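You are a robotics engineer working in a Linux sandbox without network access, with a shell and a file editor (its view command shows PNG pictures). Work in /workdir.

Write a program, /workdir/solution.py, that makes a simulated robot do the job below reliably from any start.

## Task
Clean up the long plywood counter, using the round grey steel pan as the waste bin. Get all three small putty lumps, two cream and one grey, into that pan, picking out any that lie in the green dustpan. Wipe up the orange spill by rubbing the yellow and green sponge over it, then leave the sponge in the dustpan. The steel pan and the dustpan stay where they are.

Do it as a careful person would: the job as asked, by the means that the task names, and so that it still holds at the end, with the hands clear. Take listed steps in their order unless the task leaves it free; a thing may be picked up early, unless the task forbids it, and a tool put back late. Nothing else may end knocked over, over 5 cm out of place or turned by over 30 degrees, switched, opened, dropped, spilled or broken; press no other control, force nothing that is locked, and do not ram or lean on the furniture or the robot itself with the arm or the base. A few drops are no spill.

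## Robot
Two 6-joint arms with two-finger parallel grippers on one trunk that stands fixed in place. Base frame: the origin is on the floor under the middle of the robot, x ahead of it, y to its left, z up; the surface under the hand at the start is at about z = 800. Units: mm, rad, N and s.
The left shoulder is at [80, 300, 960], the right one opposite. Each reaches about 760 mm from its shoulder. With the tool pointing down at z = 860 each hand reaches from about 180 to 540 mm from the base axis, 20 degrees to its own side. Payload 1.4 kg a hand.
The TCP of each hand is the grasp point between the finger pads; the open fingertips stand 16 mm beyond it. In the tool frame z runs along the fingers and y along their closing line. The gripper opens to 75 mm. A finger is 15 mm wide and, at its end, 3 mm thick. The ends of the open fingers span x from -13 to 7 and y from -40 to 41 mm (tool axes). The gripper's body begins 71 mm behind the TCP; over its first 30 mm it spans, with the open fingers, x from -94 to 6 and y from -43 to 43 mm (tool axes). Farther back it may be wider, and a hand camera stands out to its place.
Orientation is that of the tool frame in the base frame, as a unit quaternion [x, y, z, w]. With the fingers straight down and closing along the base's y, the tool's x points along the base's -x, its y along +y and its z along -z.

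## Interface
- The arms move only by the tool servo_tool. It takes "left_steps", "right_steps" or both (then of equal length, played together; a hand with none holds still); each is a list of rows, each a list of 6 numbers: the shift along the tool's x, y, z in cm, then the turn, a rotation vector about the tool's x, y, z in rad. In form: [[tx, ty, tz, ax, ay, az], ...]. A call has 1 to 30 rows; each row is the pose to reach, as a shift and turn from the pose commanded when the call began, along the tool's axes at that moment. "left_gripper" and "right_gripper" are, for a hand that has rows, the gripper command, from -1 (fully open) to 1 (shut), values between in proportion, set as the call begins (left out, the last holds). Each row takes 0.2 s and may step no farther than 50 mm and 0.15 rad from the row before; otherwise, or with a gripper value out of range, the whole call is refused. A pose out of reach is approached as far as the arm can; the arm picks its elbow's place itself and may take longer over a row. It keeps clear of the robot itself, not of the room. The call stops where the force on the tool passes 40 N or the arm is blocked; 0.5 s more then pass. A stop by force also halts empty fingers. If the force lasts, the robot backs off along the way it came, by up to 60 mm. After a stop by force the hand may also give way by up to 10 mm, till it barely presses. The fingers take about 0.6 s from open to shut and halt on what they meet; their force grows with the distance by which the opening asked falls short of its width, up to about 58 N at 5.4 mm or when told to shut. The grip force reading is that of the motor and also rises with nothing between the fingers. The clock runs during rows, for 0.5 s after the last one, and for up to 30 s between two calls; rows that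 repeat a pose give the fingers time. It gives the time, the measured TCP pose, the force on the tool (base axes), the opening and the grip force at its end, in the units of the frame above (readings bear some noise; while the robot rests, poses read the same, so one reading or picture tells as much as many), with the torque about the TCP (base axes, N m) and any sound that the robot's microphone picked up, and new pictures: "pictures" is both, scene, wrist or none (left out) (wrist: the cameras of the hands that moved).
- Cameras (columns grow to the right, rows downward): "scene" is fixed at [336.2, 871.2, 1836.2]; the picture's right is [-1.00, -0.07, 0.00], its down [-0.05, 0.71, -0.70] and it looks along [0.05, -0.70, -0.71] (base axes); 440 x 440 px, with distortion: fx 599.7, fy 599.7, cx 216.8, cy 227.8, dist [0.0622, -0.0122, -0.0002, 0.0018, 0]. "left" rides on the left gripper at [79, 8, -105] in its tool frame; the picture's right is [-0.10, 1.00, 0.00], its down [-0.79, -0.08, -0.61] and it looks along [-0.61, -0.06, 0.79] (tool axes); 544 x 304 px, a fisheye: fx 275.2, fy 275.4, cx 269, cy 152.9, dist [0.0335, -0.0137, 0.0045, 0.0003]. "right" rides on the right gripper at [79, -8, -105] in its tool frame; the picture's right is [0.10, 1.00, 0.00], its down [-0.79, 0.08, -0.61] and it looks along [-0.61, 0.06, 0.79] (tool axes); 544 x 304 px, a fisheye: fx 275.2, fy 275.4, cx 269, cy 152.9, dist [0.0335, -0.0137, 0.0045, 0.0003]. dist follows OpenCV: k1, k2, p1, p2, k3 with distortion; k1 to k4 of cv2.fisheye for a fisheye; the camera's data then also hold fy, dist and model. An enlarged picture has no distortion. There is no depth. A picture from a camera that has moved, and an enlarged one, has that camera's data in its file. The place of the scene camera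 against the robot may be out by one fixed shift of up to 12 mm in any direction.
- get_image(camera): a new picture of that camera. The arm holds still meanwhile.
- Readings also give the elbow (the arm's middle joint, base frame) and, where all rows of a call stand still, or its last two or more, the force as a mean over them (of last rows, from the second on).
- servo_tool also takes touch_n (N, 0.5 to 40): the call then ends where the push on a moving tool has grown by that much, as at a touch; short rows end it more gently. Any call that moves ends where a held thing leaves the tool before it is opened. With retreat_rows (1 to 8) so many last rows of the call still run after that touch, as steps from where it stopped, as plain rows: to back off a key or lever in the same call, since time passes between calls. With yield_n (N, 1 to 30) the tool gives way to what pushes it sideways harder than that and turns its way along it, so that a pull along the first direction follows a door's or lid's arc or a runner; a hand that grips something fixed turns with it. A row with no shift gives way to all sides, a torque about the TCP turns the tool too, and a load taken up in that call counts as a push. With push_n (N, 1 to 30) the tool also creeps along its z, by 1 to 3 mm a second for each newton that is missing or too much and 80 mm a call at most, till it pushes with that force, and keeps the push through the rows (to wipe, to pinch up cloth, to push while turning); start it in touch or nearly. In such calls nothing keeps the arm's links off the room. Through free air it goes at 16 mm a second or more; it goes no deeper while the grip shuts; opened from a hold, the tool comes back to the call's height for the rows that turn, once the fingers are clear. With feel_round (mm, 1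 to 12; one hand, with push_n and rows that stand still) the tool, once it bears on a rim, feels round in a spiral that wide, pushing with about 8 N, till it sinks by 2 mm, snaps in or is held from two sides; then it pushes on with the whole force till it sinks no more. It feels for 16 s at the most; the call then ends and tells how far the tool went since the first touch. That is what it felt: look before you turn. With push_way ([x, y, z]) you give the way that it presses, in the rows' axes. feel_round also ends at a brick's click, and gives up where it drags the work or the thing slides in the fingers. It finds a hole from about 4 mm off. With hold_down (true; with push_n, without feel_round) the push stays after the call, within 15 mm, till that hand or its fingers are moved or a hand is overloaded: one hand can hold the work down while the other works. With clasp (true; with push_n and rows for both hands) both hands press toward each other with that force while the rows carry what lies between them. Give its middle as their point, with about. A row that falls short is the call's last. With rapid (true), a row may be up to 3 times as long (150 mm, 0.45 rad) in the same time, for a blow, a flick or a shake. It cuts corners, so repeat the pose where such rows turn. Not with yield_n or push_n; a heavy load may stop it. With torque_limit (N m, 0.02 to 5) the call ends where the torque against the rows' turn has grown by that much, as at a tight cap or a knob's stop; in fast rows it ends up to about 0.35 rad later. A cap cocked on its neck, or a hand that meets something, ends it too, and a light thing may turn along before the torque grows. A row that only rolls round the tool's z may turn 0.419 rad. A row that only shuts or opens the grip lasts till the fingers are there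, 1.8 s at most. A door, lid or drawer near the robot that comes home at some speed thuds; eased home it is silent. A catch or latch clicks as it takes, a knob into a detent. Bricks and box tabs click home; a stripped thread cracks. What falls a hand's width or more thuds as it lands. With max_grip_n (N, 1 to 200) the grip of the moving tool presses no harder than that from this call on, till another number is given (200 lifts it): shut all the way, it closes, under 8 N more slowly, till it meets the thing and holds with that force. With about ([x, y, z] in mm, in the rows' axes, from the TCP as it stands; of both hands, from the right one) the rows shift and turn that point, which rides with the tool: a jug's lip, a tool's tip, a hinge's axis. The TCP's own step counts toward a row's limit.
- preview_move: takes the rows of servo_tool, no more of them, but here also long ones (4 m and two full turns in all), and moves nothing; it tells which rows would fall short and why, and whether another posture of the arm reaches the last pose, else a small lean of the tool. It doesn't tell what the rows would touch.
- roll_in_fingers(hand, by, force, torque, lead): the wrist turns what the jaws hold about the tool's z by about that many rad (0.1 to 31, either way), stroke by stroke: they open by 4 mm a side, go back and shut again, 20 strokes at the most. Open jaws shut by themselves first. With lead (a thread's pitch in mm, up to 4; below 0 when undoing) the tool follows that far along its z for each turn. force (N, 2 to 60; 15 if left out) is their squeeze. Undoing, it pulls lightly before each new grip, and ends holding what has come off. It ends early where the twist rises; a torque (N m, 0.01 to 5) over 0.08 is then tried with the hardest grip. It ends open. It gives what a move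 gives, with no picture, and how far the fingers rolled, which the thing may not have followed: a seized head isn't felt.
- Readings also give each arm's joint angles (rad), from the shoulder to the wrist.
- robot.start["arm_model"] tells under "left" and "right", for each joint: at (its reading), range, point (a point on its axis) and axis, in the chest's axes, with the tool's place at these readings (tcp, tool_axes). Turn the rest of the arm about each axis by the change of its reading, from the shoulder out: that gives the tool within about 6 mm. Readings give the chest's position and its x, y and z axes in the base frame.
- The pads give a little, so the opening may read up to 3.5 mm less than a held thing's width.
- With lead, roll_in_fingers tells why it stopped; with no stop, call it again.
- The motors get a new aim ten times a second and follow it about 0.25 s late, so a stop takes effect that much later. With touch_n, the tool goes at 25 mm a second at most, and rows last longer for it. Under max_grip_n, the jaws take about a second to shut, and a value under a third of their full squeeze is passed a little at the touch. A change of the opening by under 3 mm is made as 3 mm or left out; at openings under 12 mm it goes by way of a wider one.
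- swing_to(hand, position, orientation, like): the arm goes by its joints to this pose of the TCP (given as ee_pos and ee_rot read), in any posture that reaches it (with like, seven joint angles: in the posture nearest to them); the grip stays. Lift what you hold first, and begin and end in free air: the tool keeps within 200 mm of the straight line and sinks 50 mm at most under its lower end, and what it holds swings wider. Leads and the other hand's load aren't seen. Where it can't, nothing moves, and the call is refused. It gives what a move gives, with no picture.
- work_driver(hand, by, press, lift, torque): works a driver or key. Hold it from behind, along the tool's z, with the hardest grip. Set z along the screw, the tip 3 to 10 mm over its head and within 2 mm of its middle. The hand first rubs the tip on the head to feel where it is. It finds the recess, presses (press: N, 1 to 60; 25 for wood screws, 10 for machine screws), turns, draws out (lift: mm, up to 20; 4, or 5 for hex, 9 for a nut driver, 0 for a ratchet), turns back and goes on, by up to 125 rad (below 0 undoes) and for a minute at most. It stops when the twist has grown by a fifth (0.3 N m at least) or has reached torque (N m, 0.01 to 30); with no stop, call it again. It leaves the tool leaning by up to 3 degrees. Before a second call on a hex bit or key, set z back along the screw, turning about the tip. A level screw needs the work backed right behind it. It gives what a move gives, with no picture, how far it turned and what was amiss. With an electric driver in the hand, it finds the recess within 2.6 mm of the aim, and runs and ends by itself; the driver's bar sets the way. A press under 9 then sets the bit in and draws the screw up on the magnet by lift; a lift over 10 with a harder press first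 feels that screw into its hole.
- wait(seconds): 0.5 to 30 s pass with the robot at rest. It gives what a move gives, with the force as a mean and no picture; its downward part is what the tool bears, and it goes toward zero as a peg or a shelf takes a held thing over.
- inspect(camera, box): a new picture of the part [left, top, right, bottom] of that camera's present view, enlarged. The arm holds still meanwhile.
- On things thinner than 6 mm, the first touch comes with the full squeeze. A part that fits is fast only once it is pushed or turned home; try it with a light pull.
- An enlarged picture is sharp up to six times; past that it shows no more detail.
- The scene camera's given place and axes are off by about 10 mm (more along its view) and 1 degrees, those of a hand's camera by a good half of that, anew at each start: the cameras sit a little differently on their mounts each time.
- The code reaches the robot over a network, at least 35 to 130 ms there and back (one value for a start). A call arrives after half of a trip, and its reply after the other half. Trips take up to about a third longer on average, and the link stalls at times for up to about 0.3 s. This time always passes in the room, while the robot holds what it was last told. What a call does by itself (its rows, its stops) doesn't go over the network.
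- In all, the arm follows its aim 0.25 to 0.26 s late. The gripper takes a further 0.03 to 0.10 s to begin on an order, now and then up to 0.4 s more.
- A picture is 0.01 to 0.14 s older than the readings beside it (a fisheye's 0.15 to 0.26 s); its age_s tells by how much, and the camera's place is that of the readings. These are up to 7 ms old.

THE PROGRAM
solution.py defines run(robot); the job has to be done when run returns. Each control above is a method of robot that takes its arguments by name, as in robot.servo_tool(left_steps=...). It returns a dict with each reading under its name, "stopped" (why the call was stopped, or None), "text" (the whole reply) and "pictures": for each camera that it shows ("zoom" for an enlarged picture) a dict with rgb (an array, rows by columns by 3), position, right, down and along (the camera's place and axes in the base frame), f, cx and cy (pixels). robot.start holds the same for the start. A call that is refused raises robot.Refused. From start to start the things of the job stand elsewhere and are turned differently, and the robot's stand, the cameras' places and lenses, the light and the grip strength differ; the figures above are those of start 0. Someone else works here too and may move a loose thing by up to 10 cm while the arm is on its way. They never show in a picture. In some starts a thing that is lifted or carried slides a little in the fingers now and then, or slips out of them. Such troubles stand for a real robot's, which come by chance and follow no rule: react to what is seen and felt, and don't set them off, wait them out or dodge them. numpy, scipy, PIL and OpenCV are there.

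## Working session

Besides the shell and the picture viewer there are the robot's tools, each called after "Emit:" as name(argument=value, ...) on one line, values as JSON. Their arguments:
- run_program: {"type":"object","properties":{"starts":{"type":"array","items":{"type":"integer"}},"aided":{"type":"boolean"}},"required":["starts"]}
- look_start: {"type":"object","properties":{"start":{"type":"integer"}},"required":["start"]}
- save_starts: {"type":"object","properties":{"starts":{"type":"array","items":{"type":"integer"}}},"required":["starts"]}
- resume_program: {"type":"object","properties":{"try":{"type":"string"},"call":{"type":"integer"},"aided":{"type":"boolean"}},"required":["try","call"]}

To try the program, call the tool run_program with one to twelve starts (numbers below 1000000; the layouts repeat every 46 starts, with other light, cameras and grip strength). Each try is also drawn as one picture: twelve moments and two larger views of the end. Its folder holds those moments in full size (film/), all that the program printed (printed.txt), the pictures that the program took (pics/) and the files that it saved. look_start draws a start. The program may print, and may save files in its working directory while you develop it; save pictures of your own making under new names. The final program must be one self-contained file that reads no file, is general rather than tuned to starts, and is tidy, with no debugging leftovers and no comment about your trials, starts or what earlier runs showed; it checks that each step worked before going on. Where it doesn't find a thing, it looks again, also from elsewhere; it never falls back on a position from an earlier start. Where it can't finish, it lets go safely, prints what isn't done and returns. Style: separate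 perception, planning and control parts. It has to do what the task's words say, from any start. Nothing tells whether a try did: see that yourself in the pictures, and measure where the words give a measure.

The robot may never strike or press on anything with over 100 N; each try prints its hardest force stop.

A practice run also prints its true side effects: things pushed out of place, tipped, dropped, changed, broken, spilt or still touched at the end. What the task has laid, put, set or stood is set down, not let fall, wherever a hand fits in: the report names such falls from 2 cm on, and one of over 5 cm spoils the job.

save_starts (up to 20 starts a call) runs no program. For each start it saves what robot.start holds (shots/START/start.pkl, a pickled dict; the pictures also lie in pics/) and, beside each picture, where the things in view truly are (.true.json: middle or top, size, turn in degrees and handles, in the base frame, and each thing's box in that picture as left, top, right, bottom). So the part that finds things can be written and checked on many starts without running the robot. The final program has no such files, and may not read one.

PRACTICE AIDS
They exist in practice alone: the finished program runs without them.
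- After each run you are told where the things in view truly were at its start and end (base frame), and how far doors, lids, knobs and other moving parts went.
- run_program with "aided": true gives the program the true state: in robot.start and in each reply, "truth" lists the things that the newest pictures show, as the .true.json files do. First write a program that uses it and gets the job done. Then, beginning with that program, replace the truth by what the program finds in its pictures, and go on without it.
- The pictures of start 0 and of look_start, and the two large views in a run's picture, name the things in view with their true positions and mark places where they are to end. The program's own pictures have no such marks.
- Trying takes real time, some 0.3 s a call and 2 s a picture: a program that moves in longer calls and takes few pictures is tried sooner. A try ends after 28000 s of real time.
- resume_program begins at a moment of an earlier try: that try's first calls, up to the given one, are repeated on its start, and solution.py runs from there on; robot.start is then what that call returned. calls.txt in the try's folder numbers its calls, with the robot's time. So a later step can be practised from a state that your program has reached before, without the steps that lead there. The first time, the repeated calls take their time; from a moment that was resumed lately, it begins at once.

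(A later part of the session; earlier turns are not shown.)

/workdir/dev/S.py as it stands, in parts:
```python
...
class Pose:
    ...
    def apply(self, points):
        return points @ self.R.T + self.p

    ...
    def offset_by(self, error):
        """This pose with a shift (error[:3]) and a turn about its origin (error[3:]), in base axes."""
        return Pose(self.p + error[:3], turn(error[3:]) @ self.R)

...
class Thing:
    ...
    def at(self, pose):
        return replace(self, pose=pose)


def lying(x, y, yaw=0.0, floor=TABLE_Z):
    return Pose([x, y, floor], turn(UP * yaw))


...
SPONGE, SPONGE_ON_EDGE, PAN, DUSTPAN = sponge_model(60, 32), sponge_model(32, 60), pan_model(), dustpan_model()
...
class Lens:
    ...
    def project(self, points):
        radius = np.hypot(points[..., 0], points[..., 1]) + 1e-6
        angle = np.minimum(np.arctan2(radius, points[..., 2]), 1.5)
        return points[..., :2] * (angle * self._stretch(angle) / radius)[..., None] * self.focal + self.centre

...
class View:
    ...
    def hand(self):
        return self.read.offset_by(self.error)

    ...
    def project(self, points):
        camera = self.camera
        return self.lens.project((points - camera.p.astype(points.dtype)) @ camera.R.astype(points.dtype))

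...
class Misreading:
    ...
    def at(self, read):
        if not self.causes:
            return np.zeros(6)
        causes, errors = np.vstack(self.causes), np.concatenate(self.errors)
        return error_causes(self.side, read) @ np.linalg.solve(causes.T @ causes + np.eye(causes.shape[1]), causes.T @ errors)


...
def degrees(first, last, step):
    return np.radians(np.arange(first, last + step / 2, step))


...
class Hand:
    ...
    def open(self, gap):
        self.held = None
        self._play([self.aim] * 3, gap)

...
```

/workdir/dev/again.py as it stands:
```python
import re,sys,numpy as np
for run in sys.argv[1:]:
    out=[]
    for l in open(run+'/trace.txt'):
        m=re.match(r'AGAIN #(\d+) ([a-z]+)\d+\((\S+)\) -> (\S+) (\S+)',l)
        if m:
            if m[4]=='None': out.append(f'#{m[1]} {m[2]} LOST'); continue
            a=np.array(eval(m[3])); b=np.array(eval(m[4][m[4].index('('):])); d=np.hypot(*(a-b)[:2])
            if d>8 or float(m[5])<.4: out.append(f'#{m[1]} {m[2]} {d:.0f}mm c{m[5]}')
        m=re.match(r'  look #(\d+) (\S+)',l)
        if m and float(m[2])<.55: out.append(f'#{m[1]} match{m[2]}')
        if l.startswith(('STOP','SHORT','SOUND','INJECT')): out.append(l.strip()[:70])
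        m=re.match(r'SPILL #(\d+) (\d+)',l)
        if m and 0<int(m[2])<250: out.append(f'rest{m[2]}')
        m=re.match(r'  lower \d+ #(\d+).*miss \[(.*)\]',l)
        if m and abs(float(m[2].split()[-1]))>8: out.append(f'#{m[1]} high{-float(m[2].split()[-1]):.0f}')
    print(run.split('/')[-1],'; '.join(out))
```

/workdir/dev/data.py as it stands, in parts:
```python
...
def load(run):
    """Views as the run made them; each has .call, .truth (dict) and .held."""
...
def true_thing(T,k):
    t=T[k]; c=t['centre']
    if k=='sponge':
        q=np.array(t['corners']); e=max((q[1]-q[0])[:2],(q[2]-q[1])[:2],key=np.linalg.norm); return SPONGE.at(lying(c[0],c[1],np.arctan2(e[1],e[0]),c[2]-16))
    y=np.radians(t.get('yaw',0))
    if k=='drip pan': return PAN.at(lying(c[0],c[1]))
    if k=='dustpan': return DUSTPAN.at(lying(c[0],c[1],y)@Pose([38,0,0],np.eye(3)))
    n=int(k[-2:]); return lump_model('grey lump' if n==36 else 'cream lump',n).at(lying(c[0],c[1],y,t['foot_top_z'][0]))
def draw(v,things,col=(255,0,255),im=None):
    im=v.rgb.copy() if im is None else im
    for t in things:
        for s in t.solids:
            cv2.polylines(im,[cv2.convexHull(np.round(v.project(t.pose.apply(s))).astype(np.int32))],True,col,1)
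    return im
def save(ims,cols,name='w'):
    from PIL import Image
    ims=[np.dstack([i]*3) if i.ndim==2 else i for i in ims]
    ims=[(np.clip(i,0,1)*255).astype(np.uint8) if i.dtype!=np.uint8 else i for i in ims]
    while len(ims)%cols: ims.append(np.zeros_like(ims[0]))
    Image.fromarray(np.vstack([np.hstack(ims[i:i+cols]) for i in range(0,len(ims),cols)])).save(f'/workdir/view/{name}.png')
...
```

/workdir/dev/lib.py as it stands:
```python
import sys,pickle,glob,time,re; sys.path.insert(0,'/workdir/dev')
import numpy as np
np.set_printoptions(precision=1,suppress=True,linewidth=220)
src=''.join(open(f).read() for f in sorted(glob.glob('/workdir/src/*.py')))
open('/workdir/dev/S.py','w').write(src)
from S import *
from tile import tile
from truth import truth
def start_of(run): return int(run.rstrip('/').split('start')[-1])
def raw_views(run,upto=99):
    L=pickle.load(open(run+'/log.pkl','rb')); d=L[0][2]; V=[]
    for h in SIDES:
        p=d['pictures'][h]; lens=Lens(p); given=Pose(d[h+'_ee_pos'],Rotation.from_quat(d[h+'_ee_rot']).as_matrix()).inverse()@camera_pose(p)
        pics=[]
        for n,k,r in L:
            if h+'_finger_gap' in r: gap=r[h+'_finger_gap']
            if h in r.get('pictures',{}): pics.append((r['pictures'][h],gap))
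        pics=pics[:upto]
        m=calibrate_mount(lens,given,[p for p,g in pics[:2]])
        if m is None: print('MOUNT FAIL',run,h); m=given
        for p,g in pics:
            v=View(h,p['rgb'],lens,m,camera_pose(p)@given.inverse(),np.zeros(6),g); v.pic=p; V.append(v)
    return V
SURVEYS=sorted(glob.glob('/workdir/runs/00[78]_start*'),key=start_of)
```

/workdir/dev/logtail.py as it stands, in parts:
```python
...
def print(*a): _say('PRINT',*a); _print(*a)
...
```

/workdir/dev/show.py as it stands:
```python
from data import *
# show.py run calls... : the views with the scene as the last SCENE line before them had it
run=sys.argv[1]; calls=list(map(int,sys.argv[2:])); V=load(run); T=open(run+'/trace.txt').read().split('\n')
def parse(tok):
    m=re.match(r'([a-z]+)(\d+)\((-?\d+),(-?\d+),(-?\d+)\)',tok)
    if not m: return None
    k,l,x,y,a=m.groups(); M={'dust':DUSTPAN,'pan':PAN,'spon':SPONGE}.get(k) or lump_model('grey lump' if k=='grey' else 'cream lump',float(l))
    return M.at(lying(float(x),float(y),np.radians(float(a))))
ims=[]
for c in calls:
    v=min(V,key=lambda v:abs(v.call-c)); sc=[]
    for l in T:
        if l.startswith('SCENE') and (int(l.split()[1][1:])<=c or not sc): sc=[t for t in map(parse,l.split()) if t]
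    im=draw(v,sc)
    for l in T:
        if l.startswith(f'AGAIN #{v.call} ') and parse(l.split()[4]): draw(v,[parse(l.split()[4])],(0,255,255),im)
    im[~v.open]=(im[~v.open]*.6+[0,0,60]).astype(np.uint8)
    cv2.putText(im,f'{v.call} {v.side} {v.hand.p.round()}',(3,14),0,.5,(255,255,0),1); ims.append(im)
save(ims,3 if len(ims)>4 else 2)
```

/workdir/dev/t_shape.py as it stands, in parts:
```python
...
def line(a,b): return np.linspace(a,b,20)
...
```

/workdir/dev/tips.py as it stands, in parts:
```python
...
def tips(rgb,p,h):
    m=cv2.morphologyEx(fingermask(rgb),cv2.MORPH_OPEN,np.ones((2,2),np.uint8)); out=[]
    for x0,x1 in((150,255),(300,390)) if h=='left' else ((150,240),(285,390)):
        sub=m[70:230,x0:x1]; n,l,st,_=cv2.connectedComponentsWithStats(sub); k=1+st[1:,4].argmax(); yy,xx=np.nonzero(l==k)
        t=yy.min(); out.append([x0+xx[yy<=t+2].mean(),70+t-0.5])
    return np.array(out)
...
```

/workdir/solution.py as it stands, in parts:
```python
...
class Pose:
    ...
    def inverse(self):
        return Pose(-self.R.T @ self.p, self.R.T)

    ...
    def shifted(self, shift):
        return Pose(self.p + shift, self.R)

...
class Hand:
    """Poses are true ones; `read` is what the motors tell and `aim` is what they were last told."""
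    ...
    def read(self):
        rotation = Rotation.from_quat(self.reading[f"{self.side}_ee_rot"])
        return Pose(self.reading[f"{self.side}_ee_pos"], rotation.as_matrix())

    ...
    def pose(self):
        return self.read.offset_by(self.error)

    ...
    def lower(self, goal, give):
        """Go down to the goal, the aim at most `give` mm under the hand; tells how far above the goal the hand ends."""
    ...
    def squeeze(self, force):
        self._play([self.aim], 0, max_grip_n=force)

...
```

Emit:
run_program(starts=[340,350,352,353,355,357,359])

```text
start 340: the program ran to its end; ended at 647 s after 301 calls; force stops 0; side effects: none; picture: runs/031_start340/film.png
truly, at the start (base frame, mm): putty lump middle [450.0, -320.0, 818.0], turned -90.0 degrees; drip pan middle [580.0, -77.0, 825.0], turned -27.0 degrees; putty lump middle [471.0, 157.0, 810.0], turned 103.0 degrees; putty lump middle [374.0, 180.0, 807.0], turned -178.0 degrees; sponge middle [300.0, -115.0, 816.0]; dustpan middle [412.0, -320.0, 832.0], turned 0.0 degrees; disc sander switch middle [376.0, 480.0, 871.0], slid to -0.0 (shut 0.0, open 12.0); disc sander middle [373.0, 486.0, 856.0], turned -58.0 degrees; masonry bit middle [670.0, 149.0, 805.0], turned -82.0 degrees
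truly, at the end (base frame, mm): putty lump middle [581.0, -84.0, 826.0], turned 48.0 degrees; drip pan middle [580.0, -77.0, 825.0], turned -27.0 degrees; putty lump middle [590.0, -52.0, 814.0], turned 43.0 degrees; putty lump middle [602.0, -92.0, 811.0], turned -137.0 degrees; sponge middle [456.0, -321.0, 820.0]; dustpan middle [412.0, -320.0, 832.0], turned 0.0 degrees; disc sander switch middle [376.0, 480.0, 871.0], slid to -0.0 (shut 0.0, open 12.0); disc sander middle [373.0, 486.0, 856.0], turned -58.0 degrees; chalk line reel middle [323.0, 745.0, 813.0], turned -80.0 degrees
truly, parts that move: disc sander switch slides from 0 (shut) to 12 (open) mm: -0 at the start, -0 to -0 on the way, -0 at the end
Done.

start 350: the program ran to its end; ended at 583 s after 280 calls; force stops 0; side effects: none; picture: runs/031_start350/film.png
truly, at the start (base frame, mm): putty lump middle [451.0, -269.0, 818.0], turned -91.0 degrees; drip pan middle [516.0, -19.0, 825.0], turned -58.0 degrees; putty lump middle [486.0, 285.0, 810.0], turned -60.0 degrees; putty lump middle [427.0, 176.0, 807.0], turned 72.0 degrees; sponge middle [298.0, -67.0, 816.0]; dustpan middle [413.0, -269.0, 832.0], turned -1.0 degrees; disc sander middle [373.0, 536.0, 856.0], turned -58.0 degrees; masonry bit middle [670.0, 199.0, 805.0], turned -82.0 degrees
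truly, at the end (base frame, mm): putty lump middle [505.0, -20.0, 818.0], turned 42.0 degrees; drip pan middle [516.0, -19.0, 825.0], turned -58.0 degrees; putty lump middle [536.0, -42.0, 814.0], turned 4.0 degrees; putty lump middle [512.0, 21.0, 811.0], turned -155.0 degrees; sponge middle [449.0, -272.0, 820.0]; dustpan middle [413.0, -269.0, 832.0], turned -1.0 degrees; disc sander switch middle [376.0, 530.0, 871.0], slid to -0.0 (shut 0.0, open 12.0); disc sander middle [373.0, 536.0, 856.0], turned -58.0 degrees
truly, parts that move: disc sander switch slides from 0 (shut) to 12 (open) mm: -0 at the start, -0 to -0 on the way, -0 at the end
Done.

start 352: the program ran to its end; ended at 646 s after 318 calls; force stops 0; side effects: none; picture: runs/031_start352/film.png
truly, at the start (base frame, mm): putty lump middle [450.0, -269.0, 818.0], turned -91.0 degrees; drip pan middle [618.0, -4.0, 825.0], turned 163.0 degrees; putty lump middle [439.0, 275.0, 810.0], turned 97.0 degrees; putty lump middle [345.0, 243.0, 807.0], turned 108.0 degrees; sponge middle [352.0, -58.0, 816.0]; dustpan middle [412.0, -268.0, 832.0], turned -1.0 degrees; disc sander switch middle [376.0, 530.0, 871.0], slid to -0.0 (shut 0.0, open 12.0); disc sander middle [373.0, 536.0, 856.0], turned -58.0 degrees; masonry bit middle [670.0, 199.0, 805.0], turned -82.0 degrees
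truly, at the end (base frame, mm): putty lump middle [645.0, 5.0, 827.0], turned 19.0 degrees; drip pan middle [618.0, -4.0, 825.0], turned 163.0 degrees; putty lump middle [617.0, 4.0, 814.0], turned 93.0 degrees; sponge middle [454.0, -272.0, 820.0]; dustpan middle [413.0, -268.0, 832.0], turned -1.0 degrees; disc sander switch middle [376.0, 530.0, 871.0], slid to -0.0 (shut 0.0, open 12.0); disc sander middle [373.0, 536.0, 856.0], turned -58.0 degrees; socket box plug middle [130.0, -717.0, 1220.0], turned -180.0 degrees
truly, parts that move: disc sander switch slides from 0 (shut) to 12 (open) mm: -0 at the start, -0 to -0 on the way, -0 at the end
Setback: there is no way to take the grey lump
Done.

start 353: the program ran to its end; ended at 574 s after 281 calls; force stops 0; side effects: putty lump was let fall 3 cm into its place; picture: runs/031_start353/film.png
truly, at the start (base frame, mm): putty lump middle [550.0, -270.0, 818.0], turned -90.0 degrees; drip pan middle [667.0, 60.0, 825.0], turned 90.0 degrees; putty lump middle [533.0, 131.0, 810.0], turned 96.0 degrees; putty lump middle [408.0, 209.0, 807.0], turned -127.0 degrees; sponge middle [433.0, -66.0, 816.0]; dustpan middle [512.0, -270.0, 832.0], turned 0.0 degrees; disc sander switch middle [476.0, 530.0, 871.0], slid to -0.0 (shut 0.0, open 12.0); disc sander middle [473.0, 536.0, 856.0], turned -58.0 degrees; masonry bit middle [770.0, 199.0, 805.0], turned -82.0 degrees
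truly, at the end (base frame, mm): putty lump middle [645.0, 39.0, 818.0], turned -20.0 degrees; drip pan middle [667.0, 60.0, 825.0], turned 90.0 degrees; putty lump middle [677.0, 56.0, 814.0], turned 149.0 degrees; putty lump middle [706.0, 69.0, 811.0], turned 115.0 degrees; sponge middle [569.0, -274.0, 820.0]; dustpan middle [512.0, -270.0, 832.0], turned 0.0 degrees; disc sander switch middle [476.0, 530.0, 871.0], slid to -0.0 (shut 0.0, open 12.0); disc sander middle [473.0, 536.0, 856.0], turned -58.0 degrees; socket box plug middle [230.0, -717.0, 1220.0], turned -180.0 degrees
truly, parts that move: disc sander switch slides from 0 (shut) to 12 (open) mm: -0 at the start, -0 to -0 on the way, -0 at the end
Done.

start 355: the program ran to its end; ended at 645 s after 365 calls; force stops 0; side effects: none; picture: runs/031_start355/film.png
truly, at the start (base frame, mm): putty lump middle [450.0, -220.0, 818.0], turned -90.0 degrees; drip pan middle [530.0, 77.0, 825.0], turned 105.0 degrees; putty lump middle [412.0, 191.0, 810.0], turned 106.0 degrees; putty lump middle [295.0, 322.0, 807.0], turned 18.0 degrees; sponge middle [324.0, -7.0, 816.0]; dustpan middle [412.0, -220.0, 832.0], turned 0.0 degrees; disc sander middle [373.0, 586.0, 856.0], turned -58.0 degrees; masonry bit middle [670.0, 249.0, 805.0], turned -82.0 degrees
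truly, at the end (base frame, mm): putty lump middle [532.0, 81.0, 826.0], turned -127.0 degrees; drip pan middle [529.0, 79.0, 825.0], turned 105.0 degrees; putty lump middle [530.0, 47.0, 814.0], turned -148.0 degrees; putty lump middle [503.0, 76.0, 811.0], turned -12.0 degrees; sponge middle [458.0, -227.0, 836.0]; dustpan middle [412.0, -220.0, 832.0], turned 0.0 degrees; disc sander switch middle [376.0, 580.0, 871.0], slid to -0.0 (shut 0.0, open 12.0); disc sander middle [373.0, 586.0, 856.0], turned -58.0 degrees
truly, parts that move: disc sander switch slides from 0 (shut) to 12 (open) mm: -0 at the start, -0 to -0 on the way, -0 at the end
Setback: the sponge clings to a finger
Done.

start 357: the program ran to its end; ended at 582 s after 281 calls; force stops 0; side effects: none; picture: runs/031_start357/film.png
truly, at the start (base frame, mm): putty lump middle [500.0, -270.0, 818.0], turned -90.0 degrees; drip pan middle [609.0, -38.0, 825.0], turned -20.0 degrees; putty lump middle [485.0, 271.0, 810.0], turned -73.0 degrees; putty lump middle [388.0, 174.0, 807.0], turned -3.0 degrees; sponge middle [406.0, -55.0, 816.0]; dustpan middle [462.0, -270.0, 832.0], turned 0.0 degrees; disc sander switch middle [426.0, 530.0, 871.0], slid to -0.0 (shut 0.0, open 12.0); disc sander middle [423.0, 536.0, 856.0], turned -58.0 degrees; masonry bit middle [720.0, 199.0, 805.0], turned -82.0 degrees
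truly, at the end (base frame, mm): putty lump middle [591.0, -43.0, 824.0], turned 7.0 degrees; drip pan middle [610.0, -38.0, 825.0], turned -20.0 degrees; putty lump middle [649.0, -21.0, 811.0], turned -61.0 degrees; putty lump middle [622.0, -34.0, 811.0], turned 34.0 degrees; sponge middle [499.0, -274.0, 820.0]; dustpan middle [462.0, -270.0, 832.0], turned 0.0 degrees; disc sander switch middle [426.0, 530.0, 871.0], slid to -0.0 (shut 0.0, open 12.0); disc sander middle [423.0, 536.0, 856.0], turned -58.0 degrees; socket box plug middle [180.0, -717.0, 1220.0], turned -180.0 degrees
truly, parts that move: disc sander switch slides from 0 (shut) to 12 (open) mm: -0 at the start, -0 to -0 on the way, -0 at the end
Done.

start 359: the program ran to its end; ended at 572 s after 275 calls; force stops 0; side effects: none; picture: runs/031_start359/film.png
truly, at the start (base frame, mm): putty lump middle [500.0, -320.0, 818.0], turned -90.0 degrees; drip pan middle [617.0, -49.0, 825.0], turned 26.0 degrees; putty lump middle [535.0, 78.0, 810.0], turned 157.0 degrees; putty lump middle [390.0, 249.0, 807.0], turned 172.0 degrees; sponge middle [399.0, -131.0, 816.0]; dustpan middle [462.0, -320.0, 832.0], turned 0.0 degrees; disc sander switch middle [426.0, 480.0, 871.0], slid to -0.0 (shut 0.0, open 12.0); disc sander middle [423.0, 486.0, 856.0], turned -58.0 degrees; masonry bit middle [720.0, 149.0, 805.0], turned -82.0 degrees
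truly, at the end (base frame, mm): putty lump middle [624.0, -33.0, 823.0], turned 8.0 degrees; drip pan middle [617.0, -49.0, 825.0], turned 25.0 degrees; putty lump middle [615.0, -67.0, 814.0], turned 138.0 degrees; putty lump middle [645.0, -61.0, 811.0], turned 139.0 degrees; sponge middle [500.0, -320.0, 820.0]; dustpan middle [462.0, -320.0, 832.0], turned 0.0 degrees; disc sander switch middle [426.0, 480.0, 871.0], slid to -0.0 (shut 0.0, open 12.0); disc sander middle [423.0, 486.0, 856.0], turned -58.0 degrees; chalk line reel middle [373.0, 745.0, 813.0], turned -80.0 degrees
truly, parts that move: disc sander switch slides from 0 (shut) to 12 (open) mm: -0 at the start, -0 to -0 on the way, -0 at the end
Done.
```

```bash
cd /workdir/dev; awk '/SQUEEZE/{n++} n==4' ../runs/031_start355/trace.txt | grep -v "^travel" | head -62 | cut -c1-170; python3 again.py ../runs/031_* | cut -c1-300; grep -E "SEARCH.*grey|AGAIN.*grey|PRINT|SCENE" ../runs/031_start352/trace.txt | head -8 | cut -c1-200
```

```text
SQUEEZE #200 t406 r [331.4 -10.1 823.7] lag [-1.1  0.1 -5.6] gap 25.5 10.3
follow #201 t408 r [326.7 -15.6 859.8] lag [1.1 3.6 7.8] gap 25.5 miss [1.1 3.6 7.8]
  look #205 0.84 [-0.3 -4.6 -1.3] [-0.2  1.4 -1.2]
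follow #206 t420 r [364.2  47.9 820.9] lag [-1.4 -1.8 -8.2] gap 25.5 miss [-1.4 -1.8 -8.2]
follow #207 t426 r [362.1  67.6 821.8] lag [  0.7 -21.5  -9.1] gap 24.3 miss [  0.7 -21.5  -9.1]
follow #208 t432 r [363.4  67.4 821.7] lag [ -0.6 -21.3  -9. ] gap 24.3 miss [ -0.6 -21.3  -9. ]
follow #209 t433 r [383.3  60.  820.6] lag [ 9.6 -3.  -7.9] gap 24.6 miss [ 9.6 -3.  -7.9]
follow #210 t439 r [392.   79.8 822.1] lag [  0.9 -22.8  -9.4] gap 24.3 miss [  0.9 -22.8  -9.4]
follow #211 t445 r [391.7  79.6 821.9] lag [  1.2 -22.6  -9.2] gap 24.3 miss [  1.2 -22.6  -9.2]
follow #212 t447 r [388.1  56.9 852.6] lag [ 4.8  0.1 11.1] gap 24.6 miss [ 4.8  0.1 11.1]
  look #215 0.82 [-2.9 -1.1 -0.6] [-0.2  1.1 -1.4]
  look #218 0.78 [-1.6 -1.8  2. ] [-0.2  1.1 -1.6]
SPILL #218 0 
  look #221 0.85 [-3.5  0.3  1.3] [ 0.9  1.1 -1.5]
AGAIN #221 dust219(452,-220,0) -> dust219(455,-222,-1) 0.83
  look #224 0.80 [-4.4 -0.2  2.1] [ 0.8  1.6 -1.3]
  settle 2 #226 t465 r [ 452.8 -239.2  898.2] lag [ 1.3 -0.1 -1.4] gap 24.6 miss [ 0.3  0.2 -2.2]
  settle 2 #228 t468 r [ 455.  -234.6  864.4] lag [-1.7  2.9 -4.7] gap 24.6 miss [0.1 1.  1.2]
  lower 6 #234 t475 r [ 455.9 -226.7  826.5] lag [-0.9  1.4 -4.8] gap 24.6 miss [ 1.6 -0.1  1.1]
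OPEN #238 t479 r [ 457.  -228.   834.3] lag [1.4 1.5 2.7] gap 74.7
  look #240 0.74 [-4.  -0.8  2.2] [ 0.7  1.6 -1.5]
  SEARCH 1 -0.04 spon90(465,-186,61)
AGAIN #240 spon90(453,-222,60) -> spon90(453,-208,61) 0.39
  look #252 0.75 [-4.1 -0.4  2.2] [ 0.8  1.6 -1.4]
  lower 7 #259 t501 r [ 456.8 -228.3  833.7] lag [-1.9  3.  -4.7] gap 74.7 miss [0.2 0.3 0.6]
  look #261 0.73 [-3.9 -2.1  2.8] [ 0.7  1.5 -1.7]
  SEARCH 1 -0.04 spon90(464,-188,62)
AGAIN #261 spon90(453,-208,61) -> spon90(456,-205,61) 0.36
  look #275 0.75 [-4.2 -0.6  2.7] [ 0.7  1.6 -1.5]
  lower 8 #283 t525 r [ 454.6 -227.1  831.4] lag [-0.3  1.7 -3. ] gap 74.7 miss [ 2.4 -0.9  3. ]
  look #285 0.77 [-3.5 -1.8  2.9] [ 0.7  1.5 -1.6]
  SEARCH 1 -0.05 spon90(464,-188,61)
AGAIN #285 spon90(456,-205,61) -> spon90(457,-202,61) 0.39
  look #298 0.75 [-4.1 -0.3  2.3] [ 0.7  1.6 -1.4]
  lower 6 #304 t547 r [ 456.4 -228.1  833.5] lag [-1.5  1.6 -4.7] gap 74.7 miss [0.6 0.2 0.8]
  look #306 0.74 [-4.  -2.2  2.7] [ 0.7  1.5 -1.7]
  SEARCH 1 -0.04 spon90(464,-188,61)
AGAIN #306 spon90(457,-202,61) -> spon90(458,-199,61) 0.40
  look #319 0.75 [-4.1 -0.4  2.3] [ 0.7  1.6 -1.4]
  lower 6 #325 t568 r [ 456.2 -227.4  833.5] lag [-2.2  1.6 -5.1] gap 74.7 miss [ 0.7 -0.6  0.8]
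PRINT Setback: the sponge clings to a finger
follow #326 t570 r [ 453.6 -228.8  881.1] lag [2.6 1.4 7.4] gap 74.7 miss [2.6 1.4 7.4]
  look #330 0.86 [-1.3  1.2  1.6] [-0.1 -2.9  1.1]
  look #333 0.88 [-3.8  0.4  5.8] [-0.2 -2.4  0.9]
  look #336 0.82 [-4.3  0.   5.4] [-0.8 -2.4  1.2]
  look #339 0.86 [-4.2 -2.3  4.6] [-0.8 -2.   1. ]
  look #342 0.82 [-2.9 -1.8  5. ] [-0.6 -1.8  0.7]
  look #345 0.84 [-2.5 -3.9  1.5] [-0.8 -2.2  1.1]
  look #349 0.93 [1.3 1.3 1.6] [ 1.1  0.2 -1.8]
  look #352 0.90 [-2.   2.7  1.5] [ 1.4  0.6 -1.4]
  look #355 0.85 [-4.3 -1.5  1.2] [ 1.1  1.2 -1.7]
  look #358 0.88 [-2.8 -4.3  0.7] [ 0.7  1.5 -1.3]
  look #361 0.90 [ 0.7 -3.   2.7] [ 0.2  1.2 -1.4]
  look #364 0.83 [ 1.2 -2.9  2.4] [-0.   0.8 -1.9]
  SEARCH 12 0.86 dust219(451,-220,-1)
  SEARCH 12 0.75 pan138(526,78,0) 0.10 pan138(400,-164,0)
  SEARCH 12 0.33 spon90(463,-227,-117) 0.13 spon90(330,-224,157) 0.11 spon90(424,-107,-161)
  SEARCH 12 0.62 spon90(462,-227,58) 0.23 spon90(305,-222,179)
SPILL #365 0 
  SEARCH 12 0.17 crea40(718,-406,-89) 0.12 crea45(741,465,91) 0.11 crea58(286,-464,-146) 0.10 crea51(360,392,71)
  SEARCH 12 0.34 grey36(341,172,-67) 0.22 grey36(346,-298,27) 0.22 grey36(342,232,-83) 0.21 grey36(344,-242,-92)
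SCENE #365 dust219(451,-220,-1) pan138(526,78,0) spon90(462,-227,58) binned 3 spill 0 clutter 5266 []
031_start340 #48 grey 4mm c0.35; #51 grey 2mm c0.17; #195 match0.45; rest19
031_start350 #137 high14
031_start352 #85 grey 4mm c0.27; #88 grey 4mm c0.27; #135 match0.34; #173 high12
031_start353 #124 match0.52
031_start355 #140 high16; #240 spon 14mm c0.39; #261 spon 4mm c0.36; #285 spon 3mm c0.39
031_start357 
031_start359 #129 high15
  SEARCH 14 0.42 grey36(702,-14,24) 0.33 grey36(344,236,109) 0.28 grey36(344,123,-128) 0.20 grey36(574,-377,75)
SCENE #44 dust219(452,-274,-1) pan138(618,-3,0) spon90(353,-60,136) crea66(453,-275,-85) crea48(437,274,98) grey36(702,-14,24) binned 0 spill 313 clutter 6151 []
PRINT Setback: there is no way to take the grey lump
  SEARCH 12 0.37 grey36(343,237,-66) 0.32 grey36(702,-10,36) 0.25 grey36(348,-228,55) 0.23 grey36(290,288,30)
SCENE #82 dust219(454,-270,-1) pan138(617,-2,0) spon90(352,-60,136) crea47(437,273,-81) crea66(453,-274,90) grey36(343,237,-66) binned 0 spill 408 clutter 5592 []
  SEARCH 1 0.45 grey36(344,134,110) 0.21 grey36(344,237,123)
AGAIN #85 grey36(343,237,-66) -> grey36(342,241,-64) 0.27
  SEARCH 1 0.42 grey36(346,138,80) 0.33 grey36(342,239,120)
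```

```bash
cd /workdir/dev; grep -E "AGAIN #(18|19)[0-9] spon|SCENE #18" ../runs/031_start355/trace.txt | cut -c1-200; grep -B8 "SQUEEZE #200" ../runs/031_start355/trace.txt | cut -c1-170; python3 show.py ../runs/031_start355 192 196 205 221 240 252
```

```text
SCENE #183 dust219(452,-220,0) pan138(526,78,0) spon90(322,-8,121) binned 3 spill 398 clutter 5359 []
AGAIN #187 spon90(322,-8,121) -> spon90(326,-10,121) 0.88
AGAIN #191 spon90(326,-10,121) -> spon90(326,-10,121) 0.88
AGAIN #195 spon90(326,-10,121) -> spon90(326,-10,121) 0.88
AGAIN #187 spon90(322,-8,121) -> spon90(326,-10,121) 0.88
  settle 2 #189 t392 r [326.3 -11.9 859.7] lag [-0.8  1.7 -3.3] gap 75.0 miss [ 1.5  0.3 -1.2]
  look #191 0.68 [-0.1 -9.8  2.3] [-0.8  2.7 -1.4]
AGAIN #191 spon90(326,-10,121) -> spon90(326,-10,121) 0.88
  settle 2 #193 t395 r [327.5 -11.3 859. ] lag [ 1.1  1.8 -1.9] gap 75.0 miss [ 0.4 -0.8 -0.4]
  look #195 0.67 [-0.2 -9.7  2.3] [-0.8  2.9 -1.4]
AGAIN #195 spon90(326,-10,121) -> spon90(326,-10,121) 0.88
  lower 4 #199 t402 r [328.7 -10.7 823.9] lag [ 1.6  0.7 -5.8] gap 75.0 miss [-0.9 -1.3  3.7]
SQUEEZE #200 t406 r [331.4 -10.1 823.7] lag [-1.1  0.1 -5.6] gap 25.5 10.3
```

View /workdir/view/w.png

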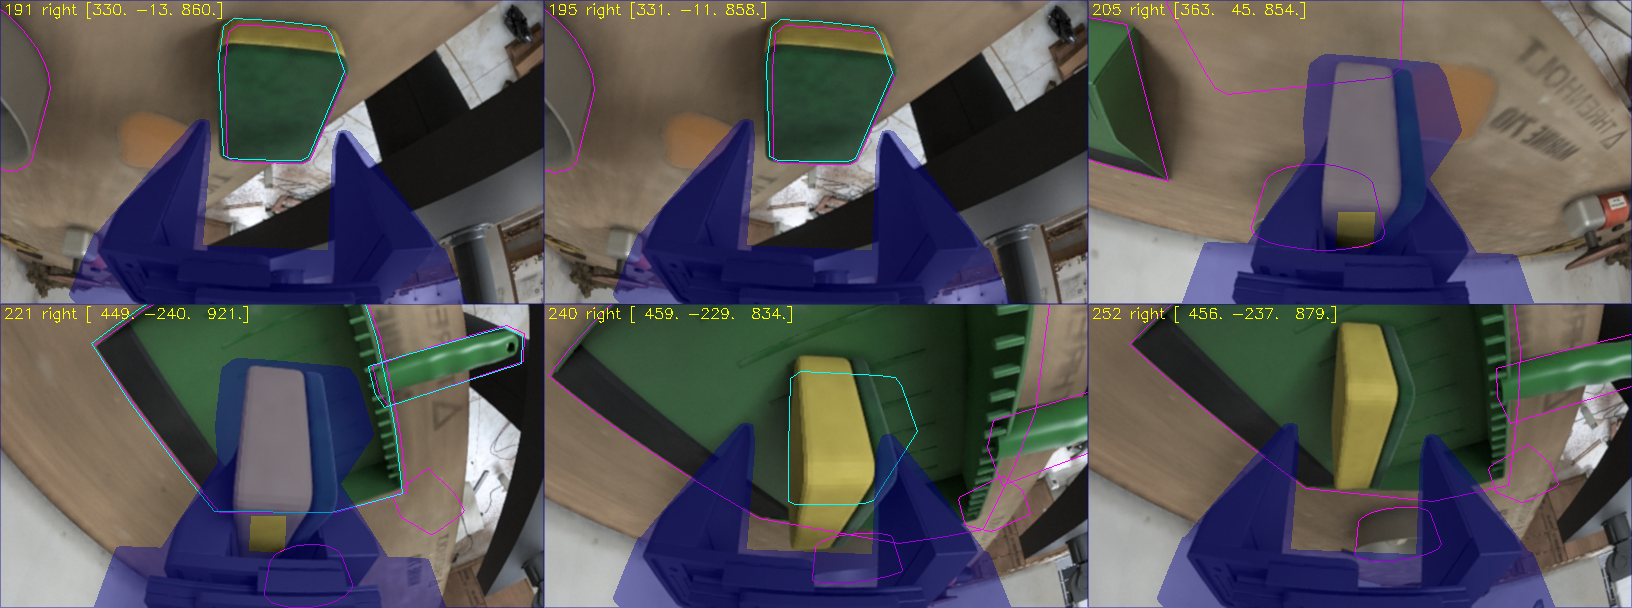

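```bash
cd /workdir/dev; cat > t_grip.py <<'EOF'
from data import *
for run in sys.argv[1:]:
    L=pickle.load(open(run+'/log.pkl','rb')); W=pickle.load(open(run+'/views.pkl','rb'))
    for i,(n,k,r) in enumerate(L):
        if k.get('max_grip_n')==16.0:
            s='left' if 'left_steps' in k else 'right'; w=[w for w in W if w['call']<i and w['side']==s][-1]
            P=lambda r:Pose(r[s+'_ee_pos'],Rotation.from_quat(r[s+'_ee_rot']).as_matrix()).offset_by(w['error'])
            p=P(L[i-1][2]); q=P(r); tips=p.apply(np.array([[0,-30,16],[0,30,16.]]))[:,2]-800
            g=[x[2][s+'_finger_gap'] for x in L[i:] if s+'_finger_gap' in x[2]]; g=g[:next(j for j,x in enumerate(g+[99]) if x>65)]
            print(start_of(run),s[0],f'lean {np.degrees(np.arcsin(p.R[2,1])):3.0f} pitch {np.degrees(np.arcsin(p.R[2,0])):3.0f} tips',tips.round(),f'shift {(q.p-p.p)@p.R[:,1]:.1f} gap {g[0]} {g[1]} min {min(g)} F',r[s+'_gripper_force'])
EOF
python3 t_grip.py ../runs/01[689]_* ../runs/02[1-4]_* ../runs/03[01]_*
```

```text
104 r lean  -0 pitch -25 tips [10. 10.] shift -0.1 gap 24.6 24.6 min 24.6 F 10.8
105 r lean  -0 pitch -25 tips [14. 14.] shift 0.3 gap 33.4 26.5 min 26.5 F 9.7
121 r lean   0 pitch -20 tips [14. 14.] shift 0.5 gap 33.8 27.7 min 27.2 F 9.7
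126 r lean  -0 pitch -30 tips [13. 13.] shift 0.7 gap 30.4 24.1 min 23.4 F 9.3
135 r lean  -0 pitch -25 tips [13. 13.] shift 0.3 gap 35.9 29.3 min 28.6 F 9.6
97 r lean   0 pitch -30 tips [14. 14.] shift -0.6 gap 33.0 27.9 min 27.3 F 9.9
150 r lean  -7 pitch -30 tips [23. 15.] shift -0.1 gap 31.6 28.9 min 28.9 F 9.4
151 r lean  -0 pitch -25 tips [13. 13.] shift 0.1 gap 35.5 28.7 min 27.9 F 9.7
152 r lean   0 pitch -30 tips [14. 14.] shift -0.6 gap 35.0 32.6 min 32.6 F 9.6
153 r lean  -0 pitch -10 tips [11. 11.] shift 2.0 gap 39.0 36.5 min 36.5 F 9.7
154 r lean   0 pitch -20 tips [14. 14.] shift -0.4 gap 35.9 33.1 min 33.1 F 9.6
160 r lean  -0 pitch -20 tips [14. 14.] shift 0.4 gap 37.1 34.6 min 0.0 F 9.3
160 r lean   0 pitch -20 tips [11. 11.] shift 0.2 gap 36.5 34.1 min 0.2 F 9.5
160 r lean   2 pitch -15 tips [44. 46.] shift 4.8 gap 21.5 20.2 min 18.8 F 11.0
161 r lean  -0 pitch -20 tips [14. 14.] shift 0.4 gap 35.5 28.4 min 28.4 F 9.8
162 r lean  -0 pitch -20 tips [13. 13.] shift -0.1 gap 35.5 32.6 min 31.4 F 9.7
163 r lean   0 pitch -30 tips [15. 15.] shift -0.5 gap 32.2 29.9 min 0.0 F 10.1
163 r lean  -0 pitch -25 tips [15. 15.] shift -0.5 gap 34.5 33.4 min 0.0 F 10.0
164 r lean  -0 pitch  -0 tips [11. 11.] shift -0.8 gap 38.8 31.6 min 0.0 F 9.4
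164 r lean  -0 pitch  -0 tips [12. 12.] shift 0.1 gap 40.5 31.6 min 0.3 F 9.5
164 r lean  -0 pitch   5 tips [11. 11.] shift 0.0 gap 39.4 32.0 min 0.0 F 10.0
255 r lean  -0 pitch -30 tips [14. 14.] shift 0.1 gap 34.9 32.4 min 32.4 F 10.2
230 r lean  -0 pitch -25 tips [14. 14.] shift -0.3 gap 35.0 32.4 min 32.4 F 9.9
231 r lean  -0 pitch -20 tips [12. 12.] shift 0.4 gap 36.1 33.6 min 33.6 F 9.6
232 r lean  -0 pitch -20 tips [11. 11.] shift 0.3 gap 36.0 33.5 min 32.4 F 9.0
233 r lean  -0 pitch -10 tips [12. 12.] shift -0.6 gap 38.4 35.9 min 35.9 F 9.5
234 r lean  -0 pitch -25 tips [14. 14.] shift -0.6 gap 34.6 28.3 min 27.6 F 9.5
236 r lean   0 pitch -15 tips [12. 12.] shift 0.0 gap 36.9 34.1 min 34.1 F 9.7
237 r lean  -0 pitch -15 tips [12. 12.] shift -0.4 gap 36.8 29.8 min 28.2 F 9.4
249 r lean  -7 pitch -25 tips [22. 14.] shift 0.4 gap 29.1 25.2 min 3.4 F 10.1
257 r lean  -7 pitch -25 tips [22. 14.] shift -1.2 gap 31.5 27.6 min 27.6 F 9.9
266 r lean  -0 pitch -20 tips [12. 12.] shift 1.1 gap 37.9 35.2 min 35.2 F 9.7
295 r lean  -4 pitch -25 tips [15. 12.] shift -1.1 gap 33.7 31.3 min 31.3 F 9.9
303 r lean  -4 pitch -25 tips [16. 12.] shift -0.1 gap 35.5 32.8 min 32.8 F 9.6
308 r lean  -0 pitch -25 tips [12. 11.] shift 1.4 gap 35.5 32.9 min 32.9 F 9.8
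314 r lean   0 pitch -20 tips [10. 10.] shift -0.0 gap 38.7 36.2 min 36.2 F 9.5
315 r lean   4 pitch -25 tips [10. 14.] shift -2.4 gap 34.2 31.6 min 31.6 F 9.4
317 r lean  -4 pitch -20 tips [13.  9.] shift 0.5 gap 36.5 34.2 min 33.1 F 9.3
318 r lean  -0 pitch -20 tips [12. 11.] shift -0.4 gap 36.3 33.8 min 33.8 F 9.6
315 r lean   4 pitch -25 tips [ 9. 13.] shift 0.1 gap 36.6 33.0 min 33.0 F 9.2
330 r lean  -0 pitch -10 tips [10. 10.] shift 1.7 gap 37.9 35.3 min 35.3 F 9.1
333 r lean  -0 pitch -25 tips [12. 12.] shift 0.3 gap 34.9 33.3 min 33.3 F 10.1
339 r lean   4 pitch -20 tips [11. 15.] shift 1.8 gap 37.2 31.4 min 29.4 F 9.5
340 r lean   0 pitch  -0 tips [7. 7.] shift 0.9 gap 40.9 36.8 min 36.8 F 9.9
342 r lean   0 pitch -15 tips [9. 9.] shift 0.1 gap 39.2 36.4 min 33.6 F 9.9
343 r lean   0 pitch -25 tips [11. 11.] shift -0.4 gap 35.5 34.1 min 34.1 F 10.3
340 r lean  -0 pitch   0 tips [7. 7.] shift 0.1 gap 39.7 35.4 min 35.4 F 9.5
350 r lean   0 pitch -15 tips [8. 8.] shift -0.5 gap 38.1 35.6 min 35.4 F 10.0
352 r lean  -0 pitch -15 tips [9. 9.] shift -0.2 gap 37.8 31.5 min 30.8 F 10.2
353 r lean  -0 pitch -25 tips [12. 12.] shift -0.8 gap 36.3 30.2 min 29.8 F 9.8
355 r lean   4 pitch -20 tips [ 7. 11.] shift -2.6 gap 25.5 25.5 min 24.3 F 10.3
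357 r lean  -0 pitch -20 tips [9. 9.] shift -0.3 gap 35.9 30.5 min 29.2 F 10.2
359 r lean   0 pitch -15 tips [10. 10.] shift -0.9 gap 37.8 33.5 min 33.5 F 9.4
```

```bash
cd /workdir/dev; ls ../runs | head -40 | tr '\n' ' '; echo; grep -h -o 'GRIP_FORCE = .*' ../runs/*/solution.py | sort | uniq -c; grep -h -o '^TIP_HEIGHT = .*' ../runs/*/solution.py | sort | uniq -c; grep -l max_grip_n ../runs/00*/solution.py | head -20;  grep -h -o 'max_grip_n=[^,)]*' ../runs/00*/solution.py | sort | uniq -c; sed -n '195,202p' ../runs/031_start355/calls.txt | cut -c1-220
```

```text
004_start0 005_start0 006_start0 007_start0 007_start7 008_start1 008_start12 008_start13 008_start14 008_start15 008_start18 008_start20 008_start28 008_start29 008_start34 008_start43 008_start5 009_start0 010_start0 010_start43 011_start0 011_start34 011_start43 011_start5 012_start0 013_start0 013_start12 013_start15 013_start19 013_start28 013_start3 013_start32 013_start34 014_start1 014_start15 014_start19 014_start2 014_start22 014_start39 014_start7 
     75 GRIP_FORCE = {"sponge": 16.0, "cream lump": 22.0, "grey lump": 22.0}
     52 TIP_HEIGHT = {"sponge": 11.0, "cream lump": 1.5, "grey lump": 0.5}
     23 TIP_HEIGHT = {"sponge": 8.0, "cream lump": 1.5, "grey lump": 0.5}
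../runs/009_start0/solution.py
      1 max_grip_n=15
195 396.5 s get_image
196 398.2 s servo_tool
197 399.6 s servo_tool
198 400.8 s servo_tool
199 401.9 s servo_tool
200 406.1 s servo_tool
201 408.1 s servo_tool
202 414.9 s servo_tool
```

```bash
cd /workdir; cat > dev/probe3.py <<'EOF'

import pickle
np.set_printoptions(precision=1,suppress=True)
def probe_hand(robot):
    class R:
        start=dict(robot.start); Refused=robot.Refused
        def __getattr__(s,n): return getattr(robot,n)
    R.start['pictures']=robot.get_image(camera='right')['pictures']
    h=Hand(R(),'right'); h.aim=h.read.shifted(np.array([1.6,.7,-5.8])); h.error=np.r_[-.2,-9.7,2.3,np.radians([-.8,2.9,-1.4])]
    return h
P=[]
def sp(robot,h,tag,keep=True):
    r=robot.get_image(camera='right'); t=[t for t in r['truth'] if t['name']=='sponge']
    if keep: p=r['pictures']['right']['rgb']; P.append((tag,p,p[:,120:424])); pickle.dump(P,open('snaps.pkl','wb'))
    c=np.array(t[0]['centre'],float); q=np.array(t[0]['corners'])
    print(tag,'sponge',c,'in hand',h.pose.inverse().apply(c),'cornz',q[:,2],'gap',h.gap,'F',h.reading['right_gripper_force'],'z',round(h.pose.p[2])); return c
EOF
cat > dev/p3a.py <<'EOF'
def run(robot):
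    h=probe_hand(robot); home=h.pose; sp(robot,h,'start')
    for F in (4,6,8,10,13,16):
        h.squeeze(F); h.reading=robot.wait(seconds=1); c=sp(robot,h,f'F {F}')
        if c[2]>824: return
    for F in (6,8,10,13,16):
        h.open(75); h.lower(home,12); h.squeeze(F); c=sp(robot,h,f'direct F {F}')
        if c[2]>824: return
EOF
cat src/*.py dev/probe3.py dev/p3a.py > solution.py
```

```text
(no output)
```

Emit:
resume_program(try="031_start355", call=199, aided=true)

```text
start 355: the program ran to its end; ended at 408 s after 5 calls; force stops 0; side effects: sponge is still touched; sponge was laid on the spill, not wiped over it; picture: runs/032_start355/film.png
truly, at the start (base frame, mm): putty lump middle [450.0, -220.0, 818.0], turned -90.0 degrees; drip pan middle [530.0, 77.0, 825.0], turned 105.0 degrees; putty lump middle [412.0, 191.0, 810.0], turned 106.0 degrees; putty lump middle [295.0, 322.0, 807.0], turned 18.0 degrees; sponge middle [324.0, -7.0, 816.0]; dustpan middle [412.0, -220.0, 832.0], turned 0.0 degrees; disc sander middle [373.0, 586.0, 856.0], turned -58.0 degrees; masonry bit middle [670.0, 249.0, 805.0], turned -82.0 degrees
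truly, at the end (base frame, mm): putty lump middle [532.0, 81.0, 826.0], turned -127.0 degrees; drip pan middle [529.0, 79.0, 825.0], turned 105.0 degrees; putty lump middle [530.0, 47.0, 814.0], turned -148.0 degrees; putty lump middle [503.0, 76.0, 811.0], turned -12.0 degrees; sponge middle [331.0, -5.0, 833.0]; dustpan middle [412.0, -220.0, 832.0], turned 0.0 degrees; disc sander switch middle [376.0, 580.0, 871.0], slid to -0.0 (shut 0.0, open 12.0); disc sander middle [373.0, 586.0, 856.0], turned -58.0 degrees; masonry bit middle [670.0, 249.0, 805.0], turned -82.0 degrees
truly, parts that move: disc sander switch slides from 0 (shut) to 12 (open) mm: -0 at the start, -0 to -0 on the way, -0 at the end
start sponge [311. -17. 833.] in hand [-6.5 18.8 -5.9] cornz [814. 813. 852. 851.] gap 75.0 F 0.1 z 824
F 4 sponge [331.  -5. 833.] in hand [-7.7 -1.8 -7.4] cornz [851. 852. 814. 813.] gap 28.2 F 5.1 z 824
```

```bash
cd /workdir/dev; python3 - <<'EOF'
from data import *
run='../runs/031_start355'
L=pickle.load(open(run+'/log.pkl','rb')); V=load(run); v=[v for v in V if v.call==195][0]
S0=true_thing(V[0].truth,'sponge'); print(S0.pose.p,np.degrees(S0.yaw))
fit=SPONGE.at(lying(326,-10,np.radians(121)))
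for i in range(186,201):
    r=L[i][2]
    if 'right_ee_pos' not in r: continue
    p=Pose(r['right_ee_pos'],Rotation.from_quat(r['right_ee_rot']).as_matrix()).offset_by(v.error)
    t=p.apply(np.array([[0,-37.5,16],[0,37.5,16.],[0,-37.5,-10],[0,37.5,-10]]))
    print(i,L[i][0],'tips in sponge',fit.pose.inverse().apply(t)[:,1:].round(1).tolist(),r['right_contact_force'],np.array(L[i][1].get('right_steps',[[0]*6]))[-1,:3]*10)
im=draw(v,[fit]); 
for s in (-1,1):
    q=v.project(v.hand.apply(np.array([[7,s*37.5,16],[7,s*37.5,-30.]]))); cv2.line(im,*map(tuple,np.round(q).astype(int)),(0,255,255),1)
P=pickle.load(open('../runs/032_start355/snaps.pkl','rb'))
save([cv2.resize(i[:,120:424],None,fx=2,fy=2) for i in (im,P[0][1])],2)
EOF
```

```text
[324.  -7. 800.] 119.42745640318972
186 wait tips in sponge [[-34.2, 63.0], [40.6, 69.1], [-36.2, 87.4], [38.5, 93.5]] [-2.3, -4.2, -1.0] [0 0 0]
188 servo_tool tips in sponge [[-39.1, 45.3], [35.7, 49.9], [-40.8, 69.6], [34.1, 74.2]] [0.4, -0.1, 1.4] [ 6.1 -3.  21. ]
189 servo_tool tips in sponge [[-35.0, 42.6], [39.8, 48.2], [-37.0, 67.0], [37.8, 72.5]] [2.0, 0.9, 1.4] [ 1.1  2.4 -0.4]
190 wait tips in sponge [[-35.0, 42.5], [39.8, 48.1], [-37.0, 66.9], [37.8, 72.4]] [-0.5, -0.2, 0.8] [0 0 0]
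192 servo_tool tips in sponge [[-34.9, 42.1], [39.8, 47.7], [-36.9, 66.4], [37.8, 72.0]] [-1.4, -2.6, 0.1] [ 0.4 -1.7 -0.2]
193 servo_tool tips in sponge [[-36.7, 41.2], [38.0, 46.8], [-38.8, 65.5], [36.0, 71.2]] [-1.0, -1.7, -0.7] [ 0.1 -1.7 -0.1]
194 wait tips in sponge [[-36.8, 41.1], [37.9, 46.7], [-38.8, 65.4], [35.9, 71.1]] [-2.5, -4.1, 0.5] [0 0 0]
196 servo_tool tips in sponge [[-39.7, 31.3], [35.2, 35.3], [-41.2, 55.6], [33.7, 59.6]] [-0.1, 0.5, 1.7] [ 5.4 -0.2 14.2]
197 servo_tool tips in sponge [[-37.7, 22.5], [37.2, 27.1], [-39.3, 46.8], [35.5, 51.4]] [-0.2, -1.0, 3.2] [4.1 1.2 9.7]
198 servo_tool tips in sponge [[-33.5, 14.3], [41.3, 20.2], [-35.5, 38.7], [39.2, 44.6]] [-1.5, -1.5, 3.2] [2.8 0.3 8.1]
199 servo_tool tips in sponge [[-38.3, 6.4], [36.5, 11.3], [-40.1, 30.8], [34.8, 35.7]] [-1.9, -1.7, 0.8] [ 1.8 -3.3  4.3]
200 servo_tool tips in sponge [[-41.0, 6.5], [33.8, 10.7], [-42.6, 31.0], [32.2, 35.2]] [-1.8, -1.4, 0.4] [ 0. -0.  0.]
```

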